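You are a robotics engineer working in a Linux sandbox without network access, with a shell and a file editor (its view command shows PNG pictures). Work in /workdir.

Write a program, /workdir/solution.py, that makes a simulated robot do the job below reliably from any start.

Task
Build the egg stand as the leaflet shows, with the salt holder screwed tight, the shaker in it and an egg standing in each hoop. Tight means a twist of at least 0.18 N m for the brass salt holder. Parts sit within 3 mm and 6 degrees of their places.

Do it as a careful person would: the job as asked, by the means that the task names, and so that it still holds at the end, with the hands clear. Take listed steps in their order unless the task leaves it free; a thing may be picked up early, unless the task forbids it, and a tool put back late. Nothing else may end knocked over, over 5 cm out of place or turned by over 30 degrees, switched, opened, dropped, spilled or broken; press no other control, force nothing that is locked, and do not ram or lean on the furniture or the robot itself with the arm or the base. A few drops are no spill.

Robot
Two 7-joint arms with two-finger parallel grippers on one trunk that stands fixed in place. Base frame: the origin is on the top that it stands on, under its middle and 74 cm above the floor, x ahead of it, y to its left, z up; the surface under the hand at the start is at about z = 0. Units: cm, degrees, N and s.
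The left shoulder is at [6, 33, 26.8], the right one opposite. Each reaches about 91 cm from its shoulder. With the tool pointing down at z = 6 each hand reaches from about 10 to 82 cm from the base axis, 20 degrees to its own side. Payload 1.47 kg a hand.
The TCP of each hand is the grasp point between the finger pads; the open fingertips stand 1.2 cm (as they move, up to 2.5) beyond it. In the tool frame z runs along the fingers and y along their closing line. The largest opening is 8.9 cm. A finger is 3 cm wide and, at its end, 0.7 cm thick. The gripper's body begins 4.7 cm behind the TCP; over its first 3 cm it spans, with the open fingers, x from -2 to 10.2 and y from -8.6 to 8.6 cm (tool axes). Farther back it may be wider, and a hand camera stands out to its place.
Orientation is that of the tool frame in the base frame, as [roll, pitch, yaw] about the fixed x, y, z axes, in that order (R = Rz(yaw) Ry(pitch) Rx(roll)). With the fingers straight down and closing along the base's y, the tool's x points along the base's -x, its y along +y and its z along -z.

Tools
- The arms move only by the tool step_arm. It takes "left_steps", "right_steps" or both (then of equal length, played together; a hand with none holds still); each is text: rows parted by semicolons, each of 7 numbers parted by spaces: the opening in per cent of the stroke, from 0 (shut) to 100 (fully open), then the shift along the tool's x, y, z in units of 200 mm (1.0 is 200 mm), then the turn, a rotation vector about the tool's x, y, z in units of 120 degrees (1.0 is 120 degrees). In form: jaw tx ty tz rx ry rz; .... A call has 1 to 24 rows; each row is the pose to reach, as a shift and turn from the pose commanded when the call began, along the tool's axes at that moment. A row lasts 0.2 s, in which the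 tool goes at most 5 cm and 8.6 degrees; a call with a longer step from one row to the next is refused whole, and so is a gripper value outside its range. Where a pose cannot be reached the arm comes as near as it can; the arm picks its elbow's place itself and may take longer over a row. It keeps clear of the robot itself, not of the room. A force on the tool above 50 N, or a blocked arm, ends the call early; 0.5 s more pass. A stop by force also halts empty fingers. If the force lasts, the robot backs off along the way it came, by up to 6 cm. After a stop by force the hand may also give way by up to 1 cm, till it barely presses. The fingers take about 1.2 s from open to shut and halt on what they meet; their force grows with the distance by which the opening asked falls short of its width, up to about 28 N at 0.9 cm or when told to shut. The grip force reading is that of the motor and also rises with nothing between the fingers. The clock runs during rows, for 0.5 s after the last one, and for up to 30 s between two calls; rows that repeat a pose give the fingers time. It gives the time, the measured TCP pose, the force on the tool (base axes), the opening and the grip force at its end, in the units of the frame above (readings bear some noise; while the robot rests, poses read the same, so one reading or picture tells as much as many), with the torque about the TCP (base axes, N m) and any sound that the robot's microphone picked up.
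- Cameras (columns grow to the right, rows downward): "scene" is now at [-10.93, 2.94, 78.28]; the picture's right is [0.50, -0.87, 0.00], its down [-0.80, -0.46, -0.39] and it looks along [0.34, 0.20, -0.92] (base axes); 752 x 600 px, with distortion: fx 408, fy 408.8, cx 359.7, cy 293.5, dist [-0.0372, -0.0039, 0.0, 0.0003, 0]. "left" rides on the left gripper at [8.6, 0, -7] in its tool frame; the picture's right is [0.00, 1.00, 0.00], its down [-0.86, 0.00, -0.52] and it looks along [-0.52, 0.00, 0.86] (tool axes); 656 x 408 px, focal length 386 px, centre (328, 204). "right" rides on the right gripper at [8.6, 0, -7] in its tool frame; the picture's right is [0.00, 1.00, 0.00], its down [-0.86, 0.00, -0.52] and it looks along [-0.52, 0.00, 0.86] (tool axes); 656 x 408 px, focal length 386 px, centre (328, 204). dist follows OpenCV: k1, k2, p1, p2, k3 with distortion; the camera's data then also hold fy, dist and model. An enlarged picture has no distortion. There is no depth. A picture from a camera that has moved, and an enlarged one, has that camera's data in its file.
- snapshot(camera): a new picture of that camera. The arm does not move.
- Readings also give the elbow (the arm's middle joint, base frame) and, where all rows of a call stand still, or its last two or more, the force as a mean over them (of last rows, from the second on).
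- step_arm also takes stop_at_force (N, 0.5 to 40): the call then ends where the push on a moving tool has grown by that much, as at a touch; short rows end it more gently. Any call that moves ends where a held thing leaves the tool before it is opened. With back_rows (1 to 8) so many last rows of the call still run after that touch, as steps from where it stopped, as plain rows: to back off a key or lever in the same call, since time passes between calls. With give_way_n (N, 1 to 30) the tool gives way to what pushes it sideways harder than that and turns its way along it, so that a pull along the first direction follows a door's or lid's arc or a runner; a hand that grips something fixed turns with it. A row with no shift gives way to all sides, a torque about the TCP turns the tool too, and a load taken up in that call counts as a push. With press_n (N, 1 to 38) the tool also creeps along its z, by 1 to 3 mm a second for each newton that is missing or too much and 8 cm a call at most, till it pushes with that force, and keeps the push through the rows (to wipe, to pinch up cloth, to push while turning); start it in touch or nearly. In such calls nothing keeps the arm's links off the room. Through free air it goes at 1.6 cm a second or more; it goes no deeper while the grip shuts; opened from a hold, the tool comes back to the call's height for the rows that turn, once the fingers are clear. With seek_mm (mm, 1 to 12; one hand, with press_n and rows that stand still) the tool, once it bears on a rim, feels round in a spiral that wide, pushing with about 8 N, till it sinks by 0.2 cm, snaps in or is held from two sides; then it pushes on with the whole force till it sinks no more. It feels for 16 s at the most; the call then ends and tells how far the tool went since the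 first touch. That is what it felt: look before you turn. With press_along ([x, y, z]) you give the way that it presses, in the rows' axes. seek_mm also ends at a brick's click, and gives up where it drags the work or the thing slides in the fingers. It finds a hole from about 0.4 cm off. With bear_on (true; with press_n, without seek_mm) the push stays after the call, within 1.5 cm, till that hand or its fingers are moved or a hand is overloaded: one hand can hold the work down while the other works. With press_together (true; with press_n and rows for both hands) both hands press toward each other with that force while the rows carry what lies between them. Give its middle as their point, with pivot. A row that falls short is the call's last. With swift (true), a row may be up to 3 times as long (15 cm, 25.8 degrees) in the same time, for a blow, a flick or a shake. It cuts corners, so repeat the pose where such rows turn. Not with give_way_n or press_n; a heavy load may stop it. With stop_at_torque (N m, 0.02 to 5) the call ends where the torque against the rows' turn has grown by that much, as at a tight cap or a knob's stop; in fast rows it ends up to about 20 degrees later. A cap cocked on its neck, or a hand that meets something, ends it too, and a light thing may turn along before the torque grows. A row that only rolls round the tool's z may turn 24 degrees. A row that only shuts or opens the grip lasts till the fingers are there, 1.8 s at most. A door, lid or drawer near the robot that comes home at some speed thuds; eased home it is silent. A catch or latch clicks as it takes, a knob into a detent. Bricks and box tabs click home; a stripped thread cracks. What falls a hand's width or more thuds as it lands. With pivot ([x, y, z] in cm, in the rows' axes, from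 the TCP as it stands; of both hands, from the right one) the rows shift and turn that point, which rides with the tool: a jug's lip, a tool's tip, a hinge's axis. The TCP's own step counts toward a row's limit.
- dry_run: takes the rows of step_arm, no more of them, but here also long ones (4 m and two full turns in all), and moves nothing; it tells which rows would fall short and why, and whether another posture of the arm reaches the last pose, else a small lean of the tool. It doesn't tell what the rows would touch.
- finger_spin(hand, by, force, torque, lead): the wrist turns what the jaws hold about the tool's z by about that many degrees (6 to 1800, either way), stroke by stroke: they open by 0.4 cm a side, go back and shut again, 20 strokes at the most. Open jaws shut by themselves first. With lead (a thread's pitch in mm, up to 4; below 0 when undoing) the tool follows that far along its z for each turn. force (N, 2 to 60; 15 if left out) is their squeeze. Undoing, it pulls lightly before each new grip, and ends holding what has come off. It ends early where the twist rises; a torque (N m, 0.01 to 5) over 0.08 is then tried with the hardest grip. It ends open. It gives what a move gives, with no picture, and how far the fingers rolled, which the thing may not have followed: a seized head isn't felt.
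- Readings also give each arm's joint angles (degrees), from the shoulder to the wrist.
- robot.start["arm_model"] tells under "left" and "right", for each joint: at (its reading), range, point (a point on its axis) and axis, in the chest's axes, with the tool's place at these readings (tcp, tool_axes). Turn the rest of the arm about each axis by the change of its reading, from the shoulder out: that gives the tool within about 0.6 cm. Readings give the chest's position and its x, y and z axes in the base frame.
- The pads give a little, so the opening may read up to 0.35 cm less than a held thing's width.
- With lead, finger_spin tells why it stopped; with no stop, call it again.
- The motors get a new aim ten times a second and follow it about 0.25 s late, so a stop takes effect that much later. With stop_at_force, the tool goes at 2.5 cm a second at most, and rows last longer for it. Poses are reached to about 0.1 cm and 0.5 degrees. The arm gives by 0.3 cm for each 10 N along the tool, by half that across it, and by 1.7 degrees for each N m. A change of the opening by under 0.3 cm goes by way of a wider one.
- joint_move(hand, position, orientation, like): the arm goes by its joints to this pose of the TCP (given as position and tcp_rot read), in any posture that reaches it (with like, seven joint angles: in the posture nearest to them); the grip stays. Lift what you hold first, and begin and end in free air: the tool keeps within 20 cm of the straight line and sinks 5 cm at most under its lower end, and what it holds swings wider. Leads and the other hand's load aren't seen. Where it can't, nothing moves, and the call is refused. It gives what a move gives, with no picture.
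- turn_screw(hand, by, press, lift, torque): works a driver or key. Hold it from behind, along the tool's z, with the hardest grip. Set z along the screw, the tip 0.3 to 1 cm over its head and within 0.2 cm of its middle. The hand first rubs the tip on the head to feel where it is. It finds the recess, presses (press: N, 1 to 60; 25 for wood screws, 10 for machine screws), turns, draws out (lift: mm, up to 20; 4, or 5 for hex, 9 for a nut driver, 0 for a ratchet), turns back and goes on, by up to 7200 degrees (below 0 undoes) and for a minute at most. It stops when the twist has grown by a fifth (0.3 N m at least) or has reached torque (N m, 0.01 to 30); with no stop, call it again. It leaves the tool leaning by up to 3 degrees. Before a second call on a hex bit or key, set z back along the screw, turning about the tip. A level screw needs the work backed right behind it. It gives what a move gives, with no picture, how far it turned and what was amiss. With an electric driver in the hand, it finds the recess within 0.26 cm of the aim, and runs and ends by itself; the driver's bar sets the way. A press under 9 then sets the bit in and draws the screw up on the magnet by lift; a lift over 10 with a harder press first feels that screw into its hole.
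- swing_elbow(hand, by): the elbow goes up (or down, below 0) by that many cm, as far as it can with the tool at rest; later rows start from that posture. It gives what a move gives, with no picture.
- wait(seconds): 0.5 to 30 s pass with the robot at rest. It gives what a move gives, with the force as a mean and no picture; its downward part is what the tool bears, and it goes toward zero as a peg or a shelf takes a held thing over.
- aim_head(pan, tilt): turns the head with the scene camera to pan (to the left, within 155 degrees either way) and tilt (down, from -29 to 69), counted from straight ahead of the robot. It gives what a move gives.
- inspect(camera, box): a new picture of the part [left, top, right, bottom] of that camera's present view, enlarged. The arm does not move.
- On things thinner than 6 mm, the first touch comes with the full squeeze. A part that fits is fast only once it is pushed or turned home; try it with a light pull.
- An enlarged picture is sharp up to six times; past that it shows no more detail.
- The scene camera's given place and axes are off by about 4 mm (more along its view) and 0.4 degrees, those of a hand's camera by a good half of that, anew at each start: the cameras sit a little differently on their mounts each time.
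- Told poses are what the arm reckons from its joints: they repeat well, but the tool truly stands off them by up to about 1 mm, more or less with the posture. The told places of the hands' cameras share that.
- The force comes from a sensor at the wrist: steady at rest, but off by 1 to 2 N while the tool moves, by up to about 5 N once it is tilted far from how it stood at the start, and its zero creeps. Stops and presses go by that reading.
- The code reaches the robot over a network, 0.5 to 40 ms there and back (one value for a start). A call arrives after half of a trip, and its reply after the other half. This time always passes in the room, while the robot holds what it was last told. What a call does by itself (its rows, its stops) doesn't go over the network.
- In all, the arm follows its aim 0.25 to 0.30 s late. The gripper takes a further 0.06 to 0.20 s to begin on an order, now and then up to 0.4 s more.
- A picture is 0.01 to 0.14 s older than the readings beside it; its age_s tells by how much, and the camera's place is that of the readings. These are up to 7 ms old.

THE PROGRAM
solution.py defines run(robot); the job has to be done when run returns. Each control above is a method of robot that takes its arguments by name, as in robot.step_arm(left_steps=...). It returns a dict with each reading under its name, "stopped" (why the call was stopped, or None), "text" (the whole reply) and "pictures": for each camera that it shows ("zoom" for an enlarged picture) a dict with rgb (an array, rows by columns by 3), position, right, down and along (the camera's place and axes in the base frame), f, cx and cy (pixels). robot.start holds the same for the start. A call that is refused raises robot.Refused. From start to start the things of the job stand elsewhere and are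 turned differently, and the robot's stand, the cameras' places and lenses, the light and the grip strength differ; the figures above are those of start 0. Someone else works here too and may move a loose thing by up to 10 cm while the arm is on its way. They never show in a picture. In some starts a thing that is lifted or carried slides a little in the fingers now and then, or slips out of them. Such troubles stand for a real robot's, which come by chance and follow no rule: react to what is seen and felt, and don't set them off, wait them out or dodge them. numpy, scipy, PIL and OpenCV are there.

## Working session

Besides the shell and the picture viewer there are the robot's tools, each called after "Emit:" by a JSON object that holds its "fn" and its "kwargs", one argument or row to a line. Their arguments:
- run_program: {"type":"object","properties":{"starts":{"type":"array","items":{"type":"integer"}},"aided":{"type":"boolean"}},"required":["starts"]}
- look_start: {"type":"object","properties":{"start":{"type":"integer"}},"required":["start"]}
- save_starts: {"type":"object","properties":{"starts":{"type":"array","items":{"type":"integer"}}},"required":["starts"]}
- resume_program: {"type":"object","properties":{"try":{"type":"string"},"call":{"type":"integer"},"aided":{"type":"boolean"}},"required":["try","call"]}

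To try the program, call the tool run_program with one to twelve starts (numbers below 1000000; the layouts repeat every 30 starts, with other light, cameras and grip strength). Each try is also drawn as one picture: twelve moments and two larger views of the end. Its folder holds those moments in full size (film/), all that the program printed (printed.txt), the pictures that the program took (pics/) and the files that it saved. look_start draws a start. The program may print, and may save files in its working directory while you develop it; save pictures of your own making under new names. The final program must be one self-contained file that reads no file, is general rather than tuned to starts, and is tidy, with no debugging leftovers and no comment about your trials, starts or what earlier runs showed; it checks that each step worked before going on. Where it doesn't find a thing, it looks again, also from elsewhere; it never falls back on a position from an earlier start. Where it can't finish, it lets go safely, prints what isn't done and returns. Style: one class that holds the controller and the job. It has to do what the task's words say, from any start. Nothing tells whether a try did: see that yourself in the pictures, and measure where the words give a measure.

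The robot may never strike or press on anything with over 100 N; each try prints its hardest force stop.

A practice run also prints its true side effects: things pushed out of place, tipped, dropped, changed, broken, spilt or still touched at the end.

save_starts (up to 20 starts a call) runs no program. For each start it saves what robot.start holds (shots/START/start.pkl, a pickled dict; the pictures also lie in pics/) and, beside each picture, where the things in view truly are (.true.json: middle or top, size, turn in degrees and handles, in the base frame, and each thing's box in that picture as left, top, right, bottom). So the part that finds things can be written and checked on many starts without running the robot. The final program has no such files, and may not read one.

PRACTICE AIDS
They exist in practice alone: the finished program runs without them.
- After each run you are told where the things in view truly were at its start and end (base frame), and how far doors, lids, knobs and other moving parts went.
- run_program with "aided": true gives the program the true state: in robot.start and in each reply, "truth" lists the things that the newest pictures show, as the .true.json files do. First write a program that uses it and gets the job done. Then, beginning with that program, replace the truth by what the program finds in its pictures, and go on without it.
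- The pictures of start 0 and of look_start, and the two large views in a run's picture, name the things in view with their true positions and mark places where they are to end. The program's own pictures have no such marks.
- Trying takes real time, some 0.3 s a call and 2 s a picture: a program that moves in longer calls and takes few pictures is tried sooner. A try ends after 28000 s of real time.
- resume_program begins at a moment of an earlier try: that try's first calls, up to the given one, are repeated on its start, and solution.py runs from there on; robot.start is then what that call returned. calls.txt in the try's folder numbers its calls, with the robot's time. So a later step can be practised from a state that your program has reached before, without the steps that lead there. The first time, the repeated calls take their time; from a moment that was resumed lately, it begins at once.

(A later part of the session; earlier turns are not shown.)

```bash
cd /workdir && cat src/e_motion.py
```

```text
# ---------------------------------------------------------------- the arms

FULL_OPENING = 8.89
SIDE = {"left": 1.0, "right": -1.0}
WRIST_BACK = 24.7


def arm_chain(model, chest):
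    axes = unit(np.array(model["axis"], float))
    low, high = np.array(model["range"], float).T
    return Record(at=np.array(model["at"], float), low=low, high=high, points=np.array(model["point"]) + chest,
                  axes=axes, cross=np.array([np.cross(np.eye(3), a) for a in axes]),
                  tcp=np.array(model["tcp"]) + chest,
                  tool=Rotation.from_matrix(np.array(model["tool_axes"]).T).as_matrix())


def forward(chain, postures):
    """TCP, tool axes, joint points and joint axes for each row of joint angles."""
    change = np.radians(np.atleast_2d(postures) - chain.at)[..., None, None]
    rot, shift = np.tile(np.eye(3), (len(change), 1, 1)), np.zeros((len(change), 3))
    points, axes = [], []
    for j, k in enumerate(chain.cross):
        points.append(rot @ chain.points[j] + shift)
        axes.append(rot @ chain.axes[j])
        rot = rot @ (np.eye(3) + np.sin(change[:, j]) * k + (1 - np.cos(change[:, j])) * (k @ k))
        shift = points[-1] - rot @ chain.points[j]
    return rot @ chain.tcp + shift, rot @ chain.tool, np.stack(points, 1), np.stack(axes, 1)


def inverse(chain, tcp, tool, seeds, rounds=30):
    """Joint angles for each pose, the third joint kept as in its seed; and whether they reach it."""
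    q, free = np.array(np.atleast_2d(seeds), float), [0, 1, 3, 4, 5, 6]
    for _ in range(rounds):
        place, axes, points, hinges = forward(chain, q)
        twist = Rotation.from_matrix(tool @ axes.transpose(0, 2, 1)).as_rotvec()
        miss = np.concatenate([tcp - place, 20 * twist], 1)
        slope = np.concatenate([np.cross(hinges, place[:, None] - points), 20 * hinges], 2)[:, free]
        step = np.linalg.solve(slope @ slope.transpose(0, 2, 1) + 2 * np.eye(6), slope @ miss[..., None])[..., 0]
        q[:, free] += np.degrees(step * np.minimum(1, 0.4 / np.abs(step).max(1).clip(1e-9))[:, None])
    return q, np.linalg.norm(miss, axis=1) < 0.1


def postures_for(chain, tcp, tool, swivel):
    """Elbow-up postures for these poses, with the upper arm rolled by swivel."""
    wrist = tcp - WRIST_BACK * tool[:, :, 2]
    out = bearing(wrist - chain.points[0])
    seeds = np.tile([0.0, 0.0, 0.0, 110.0, 0.0, 70.0, 0.0], (len(tcp), 1))
    sense = np.sign(chain.axes[0, 2])
    seeds[:, 0], seeds[:, 2] = sense * out - swivel, swivel
    seeds[:, 6] = -sense * wrap(bearing(tool[:, :, 1]) + 90 - out)
    q, reached = inverse(chain, tcp, tool, seeds)
    q[:, [0, 4, 6]] = wrap(q[:, [0, 4, 6]])
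    return q, reached


def shifted_postures(chain, posture, shifts):
    """Postures with the tool shifted (outward from the shoulder, sideways, up), and whether each can be used."""
    tcp, tool, _, _ = forward(chain, posture)
    places = tcp + shifts @ turn(bearing(tcp[0] - chain.points[0]) * UP).T
    postures, reached = inverse(chain, places, tool.repeat(len(places), 0), np.tile(posture, (len(places), 1)))
    handy = (places[:, 0] > -12.0) & (places[:, 0] < 62.0) & (places[:, 2] < 62.0) & (tool[0, 2, 2] < -0.3)
    return postures, reached & handy & (joint_room(chain, postures) > 2.0)


def joint_room(chain, postures):
    return np.minimum(postures - chain.low, chain.high - postures).min(-1)


def roll_room(chain, postures):
    """How far the last joint can still turn the tool about its z, the way that tightens."""
    last = postures[..., 6]
    return chain.high[6] - last if chain.axes[6] @ chain.tool[:, 2] > 0 else last - chain.low[6]


# Balls (x, y, z, radius in the tool frame) that cover the gripper's body, its camera and the box opposite.
BODY_BALLS = np.array(
    [(x, y, -6.2, 1.6) for x in (-0.7, 1.2) for y in (-3.8, -1.3, 1.3, 3.8)]
    + [(0.2, y, -9.3, 3.1) for y in (-2.4, 0.0, 2.4)] + [(0.0, y, -12.8, 3.9) for y in (-1.3, 1.3)]
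    + [(0.0, 0.0, -17.5, 4.6), (0.0, 0.0, -22.5, 5.0), (0.0, -4.8, -15.5, 1.5)]
    + [(9.1, 0.0, -8.0, 2.0), (7.0, 0.0, -9.8, 1.1), (5.2, 0.0, -11.0, 1.1)]
    + [(-4.6, y, z, 1.75) for y in (-1.1, 1.1) for z in (-9.3, -11.2)])


def hand_balls(width):
    """Balls that cover the whole hand at this opening."""
    tip, gap = fingertip(width), width / 2
    balls = []
    for side in (1, -1):
        balls += [(x, side * (gap + 0.35), tip - z, 0.37) for x in (-1.25, 0, 1.25) for z in (0.37, 1.2, 2.3, 3.5)]
        balls += [(x, side * (gap + 0.75), tip - z, 0.68) for x in (-0.3, 0.3) for z in (1.55, 2.6)]
        balls += [(x, side * (gap + 1.0), tip - 4.5, 1.1) for x in (-0.6, 0.6)]
        balls += [(0, side * (gap + 2.6), tip - 6.0, 1.1), (0, side * (gap + 3.6), tip - 7.4, 1.4)]
    return np.concatenate([balls, BODY_BALLS])


def placed(balls, tcp, tool):
    """Balls given in the tool frame, for each of many tool poses."""
    centres = tcp[:, None] + balls[:, :3] @ tool.transpose(0, 2, 1)
    return np.concatenate([centres, np.broadcast_to(balls[:, 3:], centres.shape[:2] + (1,))], -1)


def link_balls(points):
    """Balls that cover an arm from the shoulder (the first) to the wrist (the last)."""
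    shoulder, upper, elbow, wrist = (points[:, j] for j in (1, 2, 3, 5))
    chain = [(shoulder, 9.5), (0.6 * shoulder + 0.4 * upper, 7.0), (0.3 * shoulder + 0.7 * upper, 6.5), (elbow, 9.5)]
    chain += [(elbow + t * (wrist - elbow), 7.5) for t in (0.25, 0.5, 0.75)] + [(wrist, 7.0)]
    return np.stack([np.concatenate([p, np.full((len(p), 1), r)], 1) for p, r in chain], 1)


def gap_between(a, b):
    """Least distance between two sets of balls, for each pose."""
    apart = np.linalg.norm(a[:, :, None, :3] - b[:, None, :, :3], axis=-1)
    return (apart - a[:, :, None, 3] - b[:, None, :, 3]).min((1, 2))


# ---------------------------------------------------------------- what stands in the way

def column(place, radius, top, bottom=-5.0, rounding=0.0):
    return (place[0], place[1], radius, bottom, top, rounding)


def robot_columns():
    """The two arms' bases, and the mast that carries the scene camera."""
    mast = [column((0.0, 0.0), 5.0, 4.8), column((0.0, 0.0), 4.6, 7.5), column((0.0, 0.0), 3.6, 12.0),
            column((5.0, 0.0), 3.2, 12.0, 9.0), column((6.8, 1.3), 1.7, 12.0, 9.0), column((6.8, -1.3), 1.7, 12.0, 9.0),
            column((-7.5, 0.0), 4.5, 14.0, 8.5)]
    mast += [column((1.0 - 0.155 * z, 0.0), 3.2, z + 8, z) for z in range(12, 70, 8)]
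    bases = [column(place + [x, 0, 0], radius, top) for place in SHOULDERS
             for x, radius, top in ((0, 6.4, 1.5), (0, 5.2, 22.0), (-7, 3.8, 8.0))]
    return mast + bases


def thing_columns(thing):
    part, z = PARTS[thing.kind], thing.origin[2]
    if thing.kind == "foot":
        steps = ((6.75, 1.0), (5.2, 1.6), (3.2, 2.2), (0.4, ROD_TOP))
        return [column(thing.origin, radius, z + top) for radius, top in steps]
    if thing.kind == "carrier":
        hoops = thing.origin + HOOP_PLACES @ thing.axes.T
        return [column(thing.origin, 1.3, z + part.height)] + [column(p, HOOP_OUTER, p[2] + HOOP_HEIGHT) for p in hoops]
    if thing.kind == "egg":
        return [column(p, r, p[2] + r, rounding=r) for *p, r in thing_balls(thing)]
    if tilt_of(thing) < 10.0:
        return [column(thing.origin, part.radius, z + part.height)]
    return [column(p, r, p[2] + r, rounding=r / 2) for *p, r in thing_balls(thing)]


def thing_balls(thing):
    """Balls that about cover a part."""
    part = PARTS[thing.kind]
    if thing.kind == "carrier":
        balls = [(*place, HOOP_OUTER) for place in HOOP_PLACES] + [(0, 0, 0.9, 1.6)]
    elif thing.kind == "egg":
        balls = [(0, 0, 2.3, 2.25), (0, 0, 3.85, 1.85)]
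    else:
        balls = [(0, 0, t * part.height, 1.1 * part.radius) for t in (0.2, 0.5, 0.8)]
    return placed(np.array(balls, float), thing.origin[None], thing.axes[None])[0]


def column_gap(balls, columns):
    """Least distance from the balls of each pose to upright, rounded cylinders."""
    least = np.full(len(balls), 99.0)
    low, high = (balls[..., :3] - balls[..., 3:]).min((0, 1)) - 4, (balls[..., :3] + balls[..., 3:]).max((0, 1)) + 4
    for x, y, radius, bottom, top, rounding in columns:
        if top < low[2] or not (low[0] - radius < x < high[0] + radius and low[1] - radius < y < high[1] + radius):
            continue
        out = np.hypot(balls[..., 0] - x, balls[..., 1] - y) - radius + rounding
        over = np.maximum(balls[..., 2] - top, bottom - balls[..., 2]) + rounding
        gap = np.hypot(out.clip(0), over.clip(0)) + np.minimum(np.maximum(out, over), 0) - rounding
        least = np.minimum(least, (gap - balls[..., 3]).min(1))
    return least


def leaflet_gap(balls, leaflet):
    """Least distance from the balls of each pose to the leaflet, a wedge behind its lower front edge."""
    back, side, z = np.moveaxis((balls[..., :3] - leaflet.origin) @ leaflet.axes, -1, 0)
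    face = (z * LEAFLET_LEAN - back * LEAFLET_HEIGHT) / math.hypot(LEAFLET_LEAN, LEAFLET_HEIGHT)
    section = np.maximum(np.maximum(face, -back), np.maximum(z - LEAFLET_HEIGHT, back - LEAFLET_DEPTH))
    beside = np.abs(side) - LEAFLET_WIDTH / 2
    gap = np.hypot(section.clip(0), beside.clip(0)) + np.minimum(np.maximum(section, beside), 0)
    return (gap - balls[..., 3]).min(1)


# ---------------------------------------------------------------- grips

# at: the grip's height on the part; width: the part's there; clear: how far the fingers stay above its
# underside; squeeze: by how much the opening asked falls short of the width.
GRIPS = {
    "brass stem": Record(at=2.2, width=2.4, clear=0.6, squeeze=0.8),
    "carrier": Record(at=1.4, width=2.6, clear=0.75, squeeze=1.0),
    "black stem": Record(at=3.0, width=2.4, clear=0.6, squeeze=0.8),
    "holder": Record(at=2.5, width=4.1, clear=1.3, squeeze=0.8),
    "shaker": Record(at=3.6, width=3.2, clear=2.4, squeeze=0.6),
    "egg": Record(at=2.65, width=4.4, clear=1.3, squeeze=0.45),
}
OVERLAP, PAD_HALF, RELEASE = 1.0, 1.6, 0.7
OPENINGS = ((1.6, 0.0), (0.8, 1.5))     # how much wider than a part the fingers may come in, and at what cost


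def grip_frames(thing):
    """The tool frames in which the fingers can close on a thing."""
    axis = thing.axes[:, 2]
    yaws, tilts = bearing(axis) + np.arange(0.0, 360.0, 15.0), (-30.0, -15.0, 0.0, 15.0, 30.0, 45.0, 60.0)
    if thing.kind == "carrier":
        yaws, tilts = bearing(thing.axes[:, 0]) + np.arange(30.0, 360.0, 60.0), (-8.0, 0.0, 8.0)
    tools = tool_axes(*(a.ravel() for a in np.meshgrid(yaws, tilts)))
    return tools[np.abs(tools[:, :, 1] @ axis) < (0.4 if thing.kind == "egg" else 0.15)]


def grip_places(thing, tools):
    """The TCP for each tool frame that grips a thing."""
    grip, axis = GRIPS[thing.kind], thing.axes[:, 2]
    ends = thing.origin + grip.at * axis + OVERLAP * tools[:, :, 2]
    for way, least in ((axis, axis @ thing.origin + grip.clear), (UP, 0.25)):
        lowest = ends @ way - PAD_HALF * np.abs(tools[:, :, 0] @ way)
        ends = ends + (least - lowest).clip(0)[:, None] * way
    return ends - fingertip(grip.width) * tools[:, :, 2]


def approach_paths(tcps, tools, rise=6.5):
    """Ways in to grips: along the fingers, and the last bit straight down."""
    near, back = tcps + 1.5 * UP, tools[:, :, 2] * (rise / np.minimum(tools[:, 2:, 2], -0.7))
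    return np.stack([near + back, near + back * 2 / 3, near + back / 3, near, tcps], 1)


def in_frame(thing, origin, axes):
    """A thing's pose as seen from a frame."""
    return Record(kind=thing.kind, origin=axes.T @ (thing.origin - origin), axes=axes.T @ thing.axes)


def from_frame(thing, origin, axes):
    return Record(kind=thing.kind, origin=origin + axes @ thing.origin, axes=axes @ thing.axes)


def fit_in_hand(view, held):
    """Fits a gripped thing to its hand's view; the poorer the fit, the wider the search for how it has slid."""
    bodies, frame = PARTS[held.kind].bodies, (view.tool, GRIPS[held.kind].at)
    pitch, spin = 0.5 if held.kind == "egg" else 2.0, 3.0 * (held.kind == "carrier")
    spins = np.outer(np.arange(-24.0, 25.0, 6.0) if spin else [0.0], held.axes[:, 2])
    rolls = np.outer([-16.0, -8.0, 0.0, 8.0, 16.0], view.tool[:, 0])
    pitches = np.outer([-22.0, -14.0, -7.0, 7.0, 14.0, 22.0], view.tool[:, 1])
    slides = np.array([[0.0, 0.0, 1.4], [1.0, 0.0, 0.7], [-1.0, 0.0, 0.7]]) @ view.tool.T

    def wider(fit, enough, margin, twists, shifts=(0.0,), roll=0.7):
        if fit[2] >= enough:
            return fit
        spread = [0.4, 0.15, 0.4, roll, pitch, spin]
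        best = max((search_shape([view], bodies, held.origin + shift, held.axes, twists, 1.0, spread, *frame)
                    for shift in shifts), key=lambda found: found[2])
        return best if best[2] > fit[2] + margin else fit

    fit = fit_shape([view], bodies, held.origin, held.axes, [0.2, 0.15, 0.15, 0.7, pitch, spin], 0.3, *frame)
    fit = wider(fit, 0.85, 0.03, spins)
    if held.kind == "egg":
        fit = wider(fit, 0.8, 0.2, rolls, roll=5.0)
    fit = wider(fit, 0.65, max(0.2, 0.65 - fit[2]), spins, slides)
    return wider(fit, 0.55, 0.2, pitches)


def aimed_shift(tcps, tools, target):
    """The level shift, of 5 cm at most, that brings a target to the middle of the hand camera's view."""
    eyes, along = tcps + tools @ CAMERA_PLACE, tools @ CAMERA_AXES[:, 2]
    shift = target - eyes - along * (target[2] - eyes[:, 2:]) / np.minimum(along[:, 2:], -0.1)
    return unit(shift * [1, 1, 0]) * np.minimum(flat_distance(shift, np.zeros(3)), 5.0)[:, None]


def upright_frames(held, yaw):
    """The tool frames that hold a gripped thing upright."""
    level = tool_axes(yaw)
    tool = shortest_turn(level @ held.axes[:, 2], UP) @ level
    return turn(np.arange(0.0, 360.0, 15.0)[:, None] * UP) @ tool


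def steepness(held):
    """The angle between a gripped thing's axis and the way back along the fingers."""
    return float(angle_between(held.axes[:, 2], -UP))


def can_stand(held):
    """Whether a gripped thing can be stood on the table with the hand clear of it."""
    return steepness(held) < 65.0


def bearing_frame(held, seat):
    """The frame on which a gripped thing will rest on a seat: its own, or on the table perhaps one on its side."""
    if seat.spot is not None or can_stand(held):
        return held
    up = unit(np.cross(held.axes[:, 2], np.cross(held.axes[:, 2], UP + [1e-3, 0.0, 0.0])))
    return Record(kind=held.kind, origin=middle_of(held) - PARTS[held.kind].radius * up, axes=shortest_turn(UP, up))


def on_rod(thing, stand):
    return flat_distance(thing.origin, stand.origin) < 0.8 and 1.5 < thing.origin[2] < ROD_TOP


def grip_suits(held):
    """Whether a part can go on the stand in this grip; the holder must lie along the axis that the wrist turns."""
    if held.kind == "holder":
        return steepness(held) < 3.5 and flat_distance(held.origin, np.zeros(3)) < 0.3
    return steepness(held) < 100.0
```

View /workdir/view/a.png

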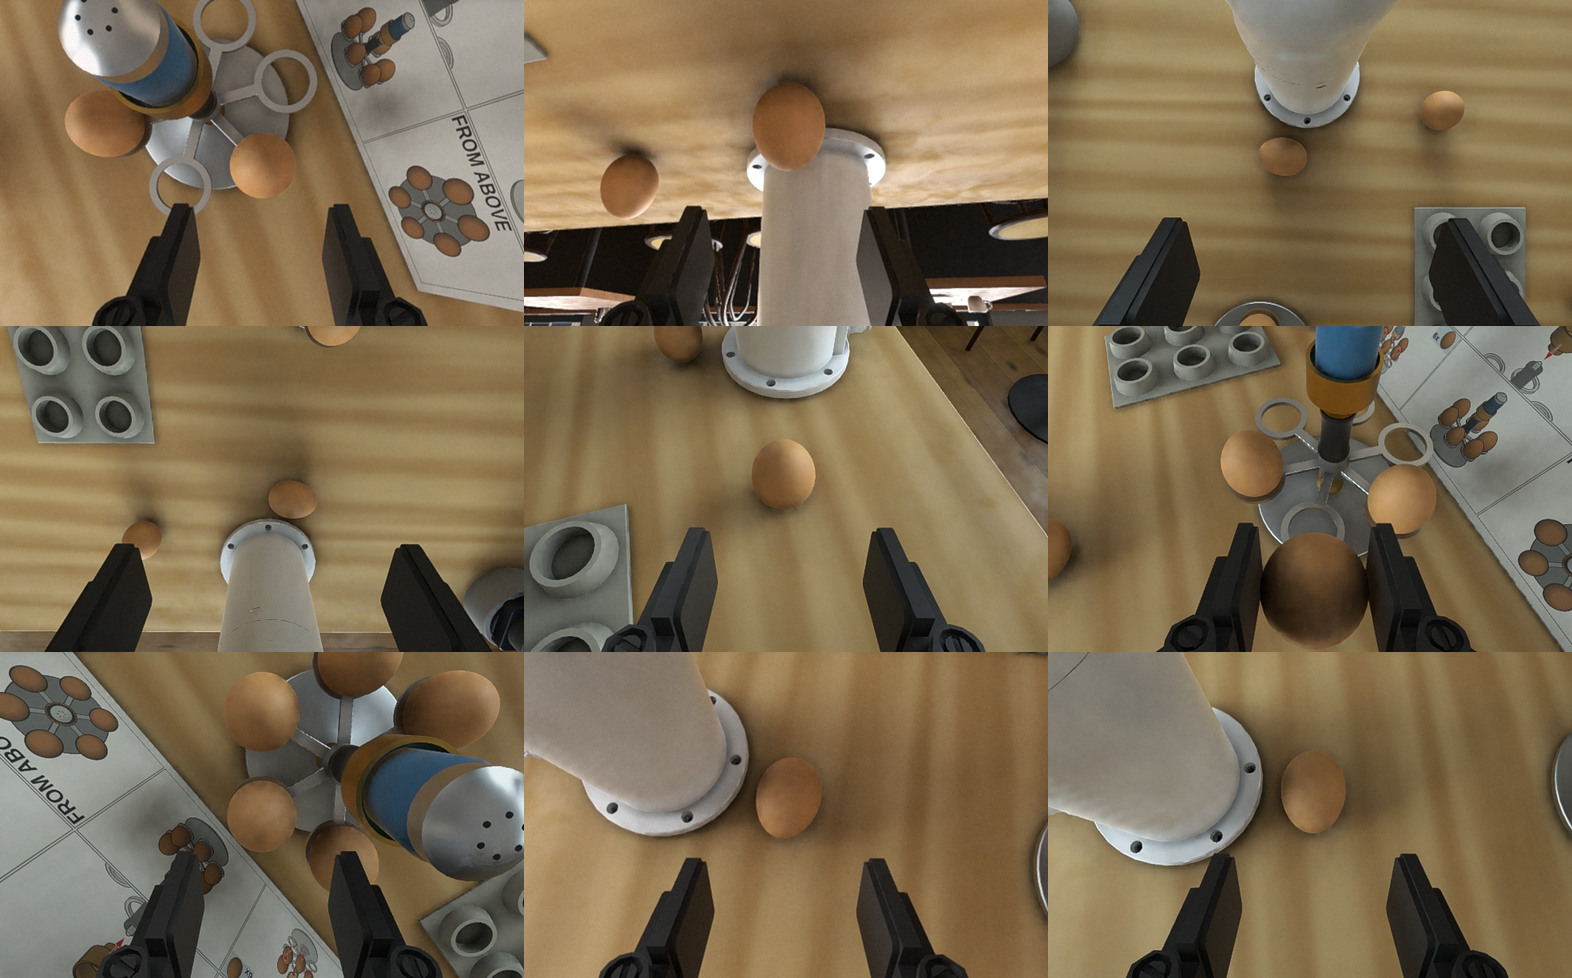

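```bash
cd /workdir && cat src/*.py dev/log.py > solution.py
```

```text
(no output)
```

Emit:
{"fn": "run_program", "kwargs": {
  "starts": [310,307,306,300],
  "aided": true
}}

```text
start 310: the program ran to its end; ended at 752 s after 380 calls; force stops 0; side effects: none; picture: runs/025_start310/film.png
truly, at the start (base frame, cm): egg stand foot middle [40.2, 27.3, 6.5], turned 102.0 degrees; short brass stem middle [23.6, 29.9, 1.7], turned -105.0 degrees; egg carrier middle [39.9, 7.2, 0.9], turned -102.0 degrees; long black stem middle [20.9, 22.1, 2.3], turned 148.0 degrees; blue salt shaker middle [21.9, 15.8, 3.2], turned 114.0 degrees; boiled egg middle [34.0, 41.0, 2.9], turned -98.0 degrees; boiled egg middle [27.6, 23.9, 2.9], turned 46.0 degrees; boiled egg middle [16.4, 33.5, 2.9], turned -145.0 degrees; boiled egg middle [10.6, 48.4, 2.9], turned -77.0 degrees; boiled egg middle [49.0, 53.3, 2.9], turned 179.0 degrees; boiled egg middle [33.7, 67.5, 2.9], turned -46.0 degrees; pulp egg flat middle [32.0, 53.0, 0.9], turned -90.0 degrees; yellow scrap tray middle [43.0, -16.0, 1.3], turned -90.0 degrees; beer tap leaflet middle [61.9, -51.0, 13.3], turned -90.0 degrees; egg stand leaflet middle [60.5, 26.8, 13.3], turned -89.0 degrees; peg board middle [26.0, -48.5, 1.0], turned -90.0 degrees
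truly, at the end (base frame, cm): egg stand foot middle [40.2, 27.3, 6.5], turned 103.0 degrees; short brass stem middle [40.2, 27.2, 3.9], turned -97.0 degrees; egg carrier middle [40.2, 27.3, 6.5], turned -142.0 degrees; long black stem middle [40.3, 27.3, 9.7], turned 61.0 degrees; blue salt shaker middle [40.2, 27.3, 16.8], turned 172.0 degrees; boiled egg middle [41.1, 21.1, 7.7], turned -109.0 degrees; boiled egg middle [34.4, 29.5, 7.7], turned -98.0 degrees; boiled egg middle [35.3, 23.4, 7.7], turned 91.0 degrees; boiled egg middle [45.9, 25.0, 7.7], turned 139.0 degrees; boiled egg middle [39.2, 33.4, 7.7], turned 64.0 degrees; boiled egg middle [45.0, 31.1, 7.7], turned -122.0 degrees; brass salt holder middle [40.2, 27.3, 13.8], turned -133.0 degrees; clear globe middle [23.0, -91.0, 4.6], turned -90.0 degrees
The egg stand is built.

start 307: the program ran to its end; ended at 936 s after 479 calls; force stops 0; side effects: none; picture: runs/025_start307/film.png
truly, at the start (base frame, cm): egg stand foot middle [31.8, 0.0, 6.5], turned 114.0 degrees; short brass stem middle [26.9, 14.5, 1.7], turned 71.0 degrees; egg carrier middle [31.6, -20.0, 0.9], turned -8.0 degrees; long black stem middle [18.4, -15.8, 2.3], turned -45.0 degrees; blue salt shaker middle [46.0, 4.3, 3.2], turned -62.0 degrees; boiled egg middle [43.5, 20.2, 2.9], turned -33.0 degrees; boiled egg middle [35.7, 34.0, 3.0], turned 4.0 degrees; boiled egg middle [31.3, 48.4, 2.9], turned 86.0 degrees; boiled egg middle [16.4, 32.1, 2.9], turned 33.0 degrees; boiled egg middle [45.7, 43.9, 2.9], turned -91.0 degrees; boiled egg middle [47.8, 31.8, 2.9], turned -76.0 degrees; brass salt holder middle [19.4, 14.9, 1.8], turned -175.0 degrees; yellow scrap tray middle [43.0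, -36.0, 1.3], turned -90.0 degrees; pulp egg flat middle [32.1, 33.1, 0.9], turned -90.0 degrees; beer tap leaflet middle [61.9, -71.0, 13.3], turned -90.0 degrees; egg stand leaflet middle [61.9, 7.0, 13.3], turned -90.0 degrees
truly, at the end (base frame, cm): egg stand foot middle [31.7, -0.1, 6.5], turned 113.0 degrees; short brass stem middle [31.7, -0.1, 3.9], turned 21.0 degrees; egg carrier middle [31.8, -0.1, 6.5], turned -1.0 degrees; long black stem middle [31.7, -0.1, 9.7], turned -1.0 degrees; blue salt shaker middle [31.8, 0.0, 16.8], turned -55.0 degrees; boiled egg middle [28.8, 5.3, 7.7], turned -46.0 degrees; boiled egg middle [25.6, 0.1, 7.7], turned 21.0 degrees; boiled egg middle [34.8, -5.6, 7.7], turned 121.0 degrees; boiled egg middle [38.0, -0.3, 7.7], turned 32.0 degrees; boiled egg middle [28.5, -5.4, 7.7], turned 139.0 degrees; boiled egg middle [35.0, 5.2, 7.7], turned 121.0 degrees; brass salt holder middle [31.7, -0.1, 13.8], turned 127.0 degrees; peg board middle [26.0, -68.5, 1.0], turned -90.0 degrees
Setback: the hand met something on its way to the egg.
The egg stand is built.

start 306: the program ran to its end; ended at 749 s after 407 calls; force stops 0; side effects: none; picture: runs/025_start306/film.png
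truly, at the start (base frame, cm): egg stand foot middle [34.2, 26.6, 6.5], turned -89.0 degrees; short brass stem middle [27.8, -4.2, 1.7], turned -73.0 degrees; egg carrier middle [39.4, 5.5, 0.9], turned 93.0 degrees; long black stem middle [26.4, 8.9, 2.3], turned -105.0 degrees; blue salt shaker middle [50.0, 53.4, 3.2], turned -104.0 degrees; boiled egg middle [23.3, 18.6, 2.9], turned 13.0 degrees; boiled egg middle [46.4, 36.2, 2.9], turned -55.0 degrees; boiled egg middle [34.7, 41.0, 2.9], turned -54.0 degrees; boiled egg middle [33.3, 66.4, 2.9], turned 80.0 degrees; brass salt holder middle [15.5, 0.6, 1.8], turned 102.0 degrees; pulp egg flat middle [32.0, 53.0, 0.9], turned -90.0 degrees; yellow scrap tray middle [43.0, -16.0, 1.3], turned -90.0 degrees; worn brown seal middle [33.0, -19.0, 0.4], turned -90.0 degrees; egg stand leaflet middle [61.9, 27.0, 13.3], turned -90.0 degrees; new red seal middle [25.0, -19.0, 0.4], turned -90.0 degrees
truly, at the end (base frame, cm): egg stand foot middle [34.2, 26.6, 6.5], turned -90.0 degrees; short brass stem middle [34.2, 26.7, 3.9], turned 22.0 degrees; egg carrier middle [34.2, 26.6, 6.5], turned 150.0 degrees; long black stem middle [34.2, 26.7, 9.7], turned -159.0 degrees; blue salt shaker middle [34.2, 26.6, 16.8], turned -111.0 degrees; boiled egg middle [28.9, 23.5, 7.7], turned 5.0 degrees; boiled egg middle [39.6, 23.5, 7.7], turned -1.0 degrees; boiled egg middle [39.6, 29.7, 7.7], turned -122.0 degrees; boiled egg middle [34.3, 32.8, 7.7], turned -53.0 degrees; boiled egg middle [28.9, 29.7, 7.7], turned 37.0 degrees; boiled egg middle [34.2, 20.4, 7.7], turned -166.0 degrees; brass salt holder middle [34.2, 26.6, 13.8], turned 137.0 degrees; clear globe middle [23.0, -91.0, 4.6], turned -90.0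 degrees
Setback: the brass stem does not go down.
The egg stand is built.

start 300: the program ran to its end; ended at 936 s after 461 calls; force stops 0; side effects: none; picture: runs/025_start300/film.png
truly, at the start (base frame, cm): egg stand foot middle [24.3, 9.6, 6.5], turned -88.0 degrees; short brass stem middle [12.3, 9.5, 1.7], turned -12.0 degrees; egg carrier middle [24.4, -9.0, 0.9], turned 178.0 degrees; long black stem middle [6.5, 10.5, 2.3], turned -70.0 degrees; blue salt shaker middle [11.2, -2.1, 3.2], turned -179.0 degrees; boiled egg middle [20.4, 20.8, 2.9], turned 166.0 degrees; boiled egg middle [24.6, 50.9, 2.9], turned -1.0 degrees; boiled egg middle [-1.3, 18.8, 2.9], turned 107.0 degrees; boiled egg middle [10.5, 19.4, 2.9], turned 129.0 degrees; brass salt holder middle [9.8, -12.1, 1.8], turned -61.0 degrees; egg stand leaflet middle [48.7, 18.8, 13.3], turned -91.0 degrees; pulp egg flat middle [22.0, 38.0, 0.9], turned -90.0 degrees
truly, at the end (base frame, cm): egg stand foot middle [24.4, 9.6, 6.5], turned -87.0 degrees; short brass stem middle [24.3, 9.6, 3.9], turned -19.0 degrees; egg carrier middle [24.3, 9.6, 6.5], turned 173.0 degrees; long black stem middle [24.3, 9.6, 9.7], turned -129.0 degrees; blue salt shaker middle [14.5, 1.4, 1.6], turned 178.0 degrees; boiled egg middle [20.4, 20.8, 2.9], turned 166.0 degrees; boiled egg middle [-1.3, 18.8, 2.9], turned 107.0 degrees; boiled egg middle [10.5, 19.4, 2.9], turned 129.0 degrees; brass salt holder middle [24.4, 9.6, 13.8], turned -26.0 degrees; peg board middle [16.0, -63.5, 1.0], turned -90.0 degrees; beer tap leaflet middle [51.9, -66.0, 13.3], turned -90.0 degrees
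Setback: the carrier slipped out of the fingers.
Setback: the shaker slipped out of the fingers.
Setback: the shaker can't be taken where it was seen.
Setback: the shaker can't be taken where it was seen.
Setback: the shaker can't be taken where it was seen.
Setback: the shaker is not where it was seen.
Setback: the shaker can't be taken where it was seen.
Setback: the shaker can't be taken where it was seen.
Setback: the shaker is not where it was seen.
Setback: the shaker can't be taken where it was seen.
Setback: the shaker can't be taken where it was seen.
Setback: the shaker was not to be seen.
Giving up: the shaker could not be fitted.
Not fitted: 1 x shaker, 6 x egg.
```

```bash
cd /workdir && N=40 python3 dev/sum.py 025 | cut -c1-230
```

```text
== 025_start300 end t 935.7 cpu 153.740324043 roll 1344.0 tilts [] other 0 noway 0
   HEIGHT brass stem [24.2 9.49 4.46] tilt 0.1 err [-0.1 -0.01 -0.04] truetilt 1 moved [ 0.01 -0. -0.02]
   brass stem 72 t155 step_arm r {'stop_at_force': 6.25} p[24.85, 9.8, 5.75] F[1.3, -0.1, 0.0] M[0.01, -0.02, -0.08] w2.28 g26.7 stopped in row 14 (right hand): the
   review 1 brass stem [24.11 9.53 3.86] tilt 0.0 err [-0.09 -0.07 -0.04] truetilt 0 sup 0.70 score 0.46
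   Setback: the carrier slipped out of the fingers.
   LOOK AGAIN [25.17 -8.57 7.96] call 88
   carrier 89 t177 joint_move r p[25.32, -8.46, 11.36] F[0.1, -0.3, 0.0] M[0.03, -0.01, -0.03] w1.61 g0.0 stopped (right hand): the held thing left the tool; th
   REVIEW-BAD 3 carrier [24.16 9.67 6.57] tilt 0.0 err [-0.54 18.47 5.67] truetilt 0 sup 0.11 score 0.13
   black stem 142 t260 step_arm r {'stop_at_force': 6.0} p[24.36, 9.51, 17.23] F[0.3, -0.9, 0.1] M[0.03, 0.03, -0.02] w2.28 g27.2 stopped in row 13 (right hand): th
   Setback: the shaker slipped out of the fingers.
   LOOK AGAIN [14.85 -3.07 8.01] call 199
   shaker 200 t444 joint_move l p[15.59, -3.39, 13.54] F[1.7, -0.1, 0.3] M[-0.02, 0.2, 0.01] w2.88 g0.1 stopped (left hand): the held thing left the tool; the 
   REVIEW-BAD 3 shaker [24.2 9.52 16.8 ] tilt 0.3 err [ 9.7 8.12 15.2 ] truetilt 90 sup 0.31 score 0.25
   Setback: the shaker can't be taken where it was seen.
   LOOK AGAIN [14.44 1.35 1.56] call 206
   REVIEW-BAD 3 shaker [24.31 9.74 16.65] tilt 0.9 err [ 9.81 8.34 15.05] truetilt 90 sup 0.47 score 0.28
   Setback: the shaker can't be taken where it was seen.
   LOOK AGAIN [14.39 1.36 1.51] call 212
   REVIEW-BAD 3 shaker [24.25 9.5 16.62] tilt 0.4 err [ 9.75 8.1 15.02] truetilt 90 sup 0.37 score 0.13
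   Setback: the shaker can't be taken where it was seen.
   LOOK AGAIN [14.41 1.31 1.53] call 218
   REVIEW-BAD 3 shaker [24.45 9.47 16.5 ] tilt 0.9 err [ 9.95 8.07 14.9 ] truetilt 90 sup 0.33 score 0.24
   Setback: the shaker is not where it was seen.
   LOOK AGAIN [74.54 58.62 1.6 ] call 260
   Setback: the shaker can't be taken where it was seen.
   LOOK AGAIN [14.36 1.4 1.56] call 288
   REVIEW-BAD 3 shaker [24.27 9.68 16.7 ] tilt 0.6 err [ 9.77 8.28 15.1 ] truetilt 90 sup 0.34 score 0.00
   Setback: the shaker can't be taken where it was seen.
   LOOK AGAIN [59.42 -2.77 1.6 ] call 314
   Setback: the shaker is not where it was seen.
   LOOK AGAIN [73.47 55.02 1.6 ] call 358
   Setback: the shaker can't be taken where it was seen.
   LOOK AGAIN [14.41 1.34 1.58] call 382
   REVIEW-BAD 3 shaker [24.28 9.7 16.69] tilt 0.2 err [ 9.78 8.3 15.09] truetilt 90 sup 0.34 score 0.00
   Setback: the shaker can't be taken where it was seen.
   LOOK AGAIN [3.72 1.13 1.59] call 408
   Setback: the shaker was not to be seen.
   Giving up: the shaker could not be fitted.
   Not fitted: 1 x shaker, 6 x egg.
== 025_start306 end t 749.0 cpu 76.708884685 roll 1338.0 tilts [2, 0, 1, 1, 0, 3] other 0 noway 0
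   brass stem 66 t145 step_arm r {'stop_at_force': 6.0} p[33.61, 26.36, 16.25] F[-0.6, 1.6, 1.3] M[-0.06, 0.21, -0.01] w2.11 g16.3 stopped in row 14 (right hand): t
   brass stem 70 t149 step_arm r {'stop_at_force': 7.5} p[33.75, 26.38, 16.24] F[0.3, 0.4, 0.8] M[-0.09, 0.15, -0.01] w2.11 g16.9 stopped in row 8 (right hand): the
   grip brass stem [34.49 26.48 14.45] tilt 4.5 err [-0.01 -0.12 0.05] truetilt 5 moved [0. 0.01 0.01] turned 4.4 True
   HEIGHT brass stem [34.27 26.45 11.73] tilt 0.2 err [-0.03 -0.15 -0.07] truetilt 1 moved [-0.02 0. 0.02]
   HEIGHT brass stem [34.27 26.46 11.74] tilt 0.2 err [-0.03 -0.14 -0.06] truetilt 1 moved [-0.01 0. 0.01]
   HEIGHT brass stem [34.27 26.46 11.73] tilt 0.2 err [-0.03 -0.14 -0.07] truetilt 1 moved [-0. 0. 0.]
   HEIGHT brass stem [34.27 26.46 11.75] tilt 0.2 err [-0.03 -0.14 -0.05] truetilt 1 moved [ 0.01 -0. -0.01]
   HEIGHT brass stem [34.27 26.46 11.74] tilt 0.2 err [-0.03 -0.14 -0.06] truetilt 1 moved [-0.01 0. 0.01]
   HEIGHT brass stem [34.27 26.46 11.73] tilt 0.2 err [-0.03 -0.14 -0.07] truetilt 1 moved [-0. 0. 0.]
   Setback: the brass stem does not go down.
   brass stem 109 t186 step_arm r {'stop_at_force': 6.0} p[33.65, 25.94, 16.01] F[0.4, -0.5, 0.9] M[-0.12, 0.25, 0.08] w2.11 g16.8 stopped in row 12 (right hand): t
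   250 REFUSED joint_move it found no way there; nothing moved [ 47. 38. 35. 85. -38. 57. 65.] [28. 29. 16.] from [67.7, 20.5, 2.8, 108.2, 3.1, 36.8, -13.8] [25.63, 24.
   PICK egg [33.31 66.2 0.02] left cost 6.7 tilt 15 yaw -227 cpu 1.6 call 369
== 025_start307 end t 935.6 cpu 130.541078937 roll 1362.0 tilts [1, 4, 2, 1, 2, 1] other 0 noway 0
   holder 161 t290 step_arm r {'stop_at_force': 3.75} p[31.7, -0.09, 16.34] F[1.5, 1.2, -0.5] M[0.02, 0.08, -0.01] w4.03 g20.4 stopped in row 5 (right hand): th
   grip egg [27.67 -5.8 14.38] tilt 0.0 err [-0.13 -0.1 -0.12] truetilt 1 moved [-0.31 0.04 -0.08] turned 0.2 True
   256 DRY right hand would fall short: row 4, 5 (row 4: the arm would meet the robot's body; short by 0.6 cm and 0.0 degrees; no clear posture reaches the last pose from he
   REVIEW-BAD 1 egg [34.91 5.05 7.73] tilt 5.0 err [-0.09 -0.05 0.03] truetilt 4 sup 0.99 score 0.99
   STUDY egg [35.57 34.04 3. ] tilt 42.2 err [-0.13 0.04 -0. ] truetilt 40 score 0.77
   sight False egg [35.57 34.04 3. ] tilt 42.2 err [-0.13 0.04 -0. ] truetilt 40 sup 0.62 score 0.77
   Setback: the hand met something on its way to the egg.
   LOOK AGAIN [35.58 34.05 3.02] call 355
   PICK egg [33.48 32.37 2.42] left cost 7.2 tilt -30 yaw -157 cpu 1.5 call 362
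   STUDY egg [35.49 34.03 3.02] tilt 41.0 err [-0.21 0.03 0.02] truetilt 40 score 0.96
   grip egg [23. -4.41 14.34] tilt 0.2 err [-0.1 -0.21 0.14] truetilt 4 moved [ 0.03 0.07 -0.07] turned 0.0 True
   grip egg [25.45 0. 9.02] tilt 0.1 err [-0.15 -0.2 0.12] truetilt 4 moved [-0.02 0.03 -0.01] turned 0.0 True
   REVIEW-BAD 4 egg [34.91 5.17 7.68] tilt 4.9 err [-0.09 0.07 -0.02] truetilt 4 sup 0.85 score 0.81
   REVIEW-BAD 3 egg [34.87 5.14 7.74] tilt 4.3 err [-0.13 0.04 0.04] truetilt 4 sup 0.91 score 0.93
   REVIEW-BAD 4 egg [25.44 0.02 7.71] tilt 4.0 err [-0.06 0.02 0.01] truetilt 3 sup 0.80 score 0.84
   REVIEW-BAD 3 egg [25.47 0.02 7.73] tilt 5.1 err [-0.03 0.02 0.03] truetilt 3 sup 0.82 score 0.87
== 025_start310 end t 752.2 cpu 100.164780365 roll 1344.0 tilts [1, 2, 1, 1, 3, 0] other 0 noway 1
   brass stem 67 t155 step_arm r {'stop_at_force': 6.0} p[40.36, 26.74, 16.24] F[0.5, -1.6, -1.2] M[0.24, 0.07, 0.01] w2.24 g18.0 stopped in row 14 (right hand): th
   brass stem 73 t162 step_arm r {'stop_at_force': 10.0} p[40.38, 26.83, 15.4] F[1.5, -1.7, -2.6] M[0.27, 0.07, 0.02] w2.12 g14.8 stopped in row 4 (right hand): the
   HEIGHT brass stem [40.12 27.54 13.51] tilt 0.1 err [-0.08 -0.06 -0.09] truetilt 13 moved [0. 0. 0.]
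   252 DRY right hand would fall short: row 4, 5 (row 4: the arm would meet the robot's body; short by 2.0 cm and 0.0 degrees; no clear posture reaches the last pose from he
   321 REFUSED joint_move it found no way there; nothing moved [-42. 22. -18. 120. 22. 101. 7.] [26. 51. 12.] from [-12.1, 29.0, -70.7, 115.2, 11.0, 115.4, 159.0] [12.67
   322 REFUSED joint_move it found no way there; nothing moved [-30. 12. -35. 132. 32. 97. 6.] [27. 49. 14.] from [-12.1, 29.0, -70.7, 115.2, 11.0, 115.4, 159.0] [12.67
   grip egg [47.75 20.4 13.92] tilt 0.1 err [-0.15 0.1 0.02] truetilt 1 moved [-0.48 -0.08 0.1 ] turned 0.1 True
   REVIEW-BAD 4 egg [39.02 33.48 7.71] tilt 4.1 err [-0.18 0.08 0.01] truetilt 3 sup 0.87 score 0.89
```

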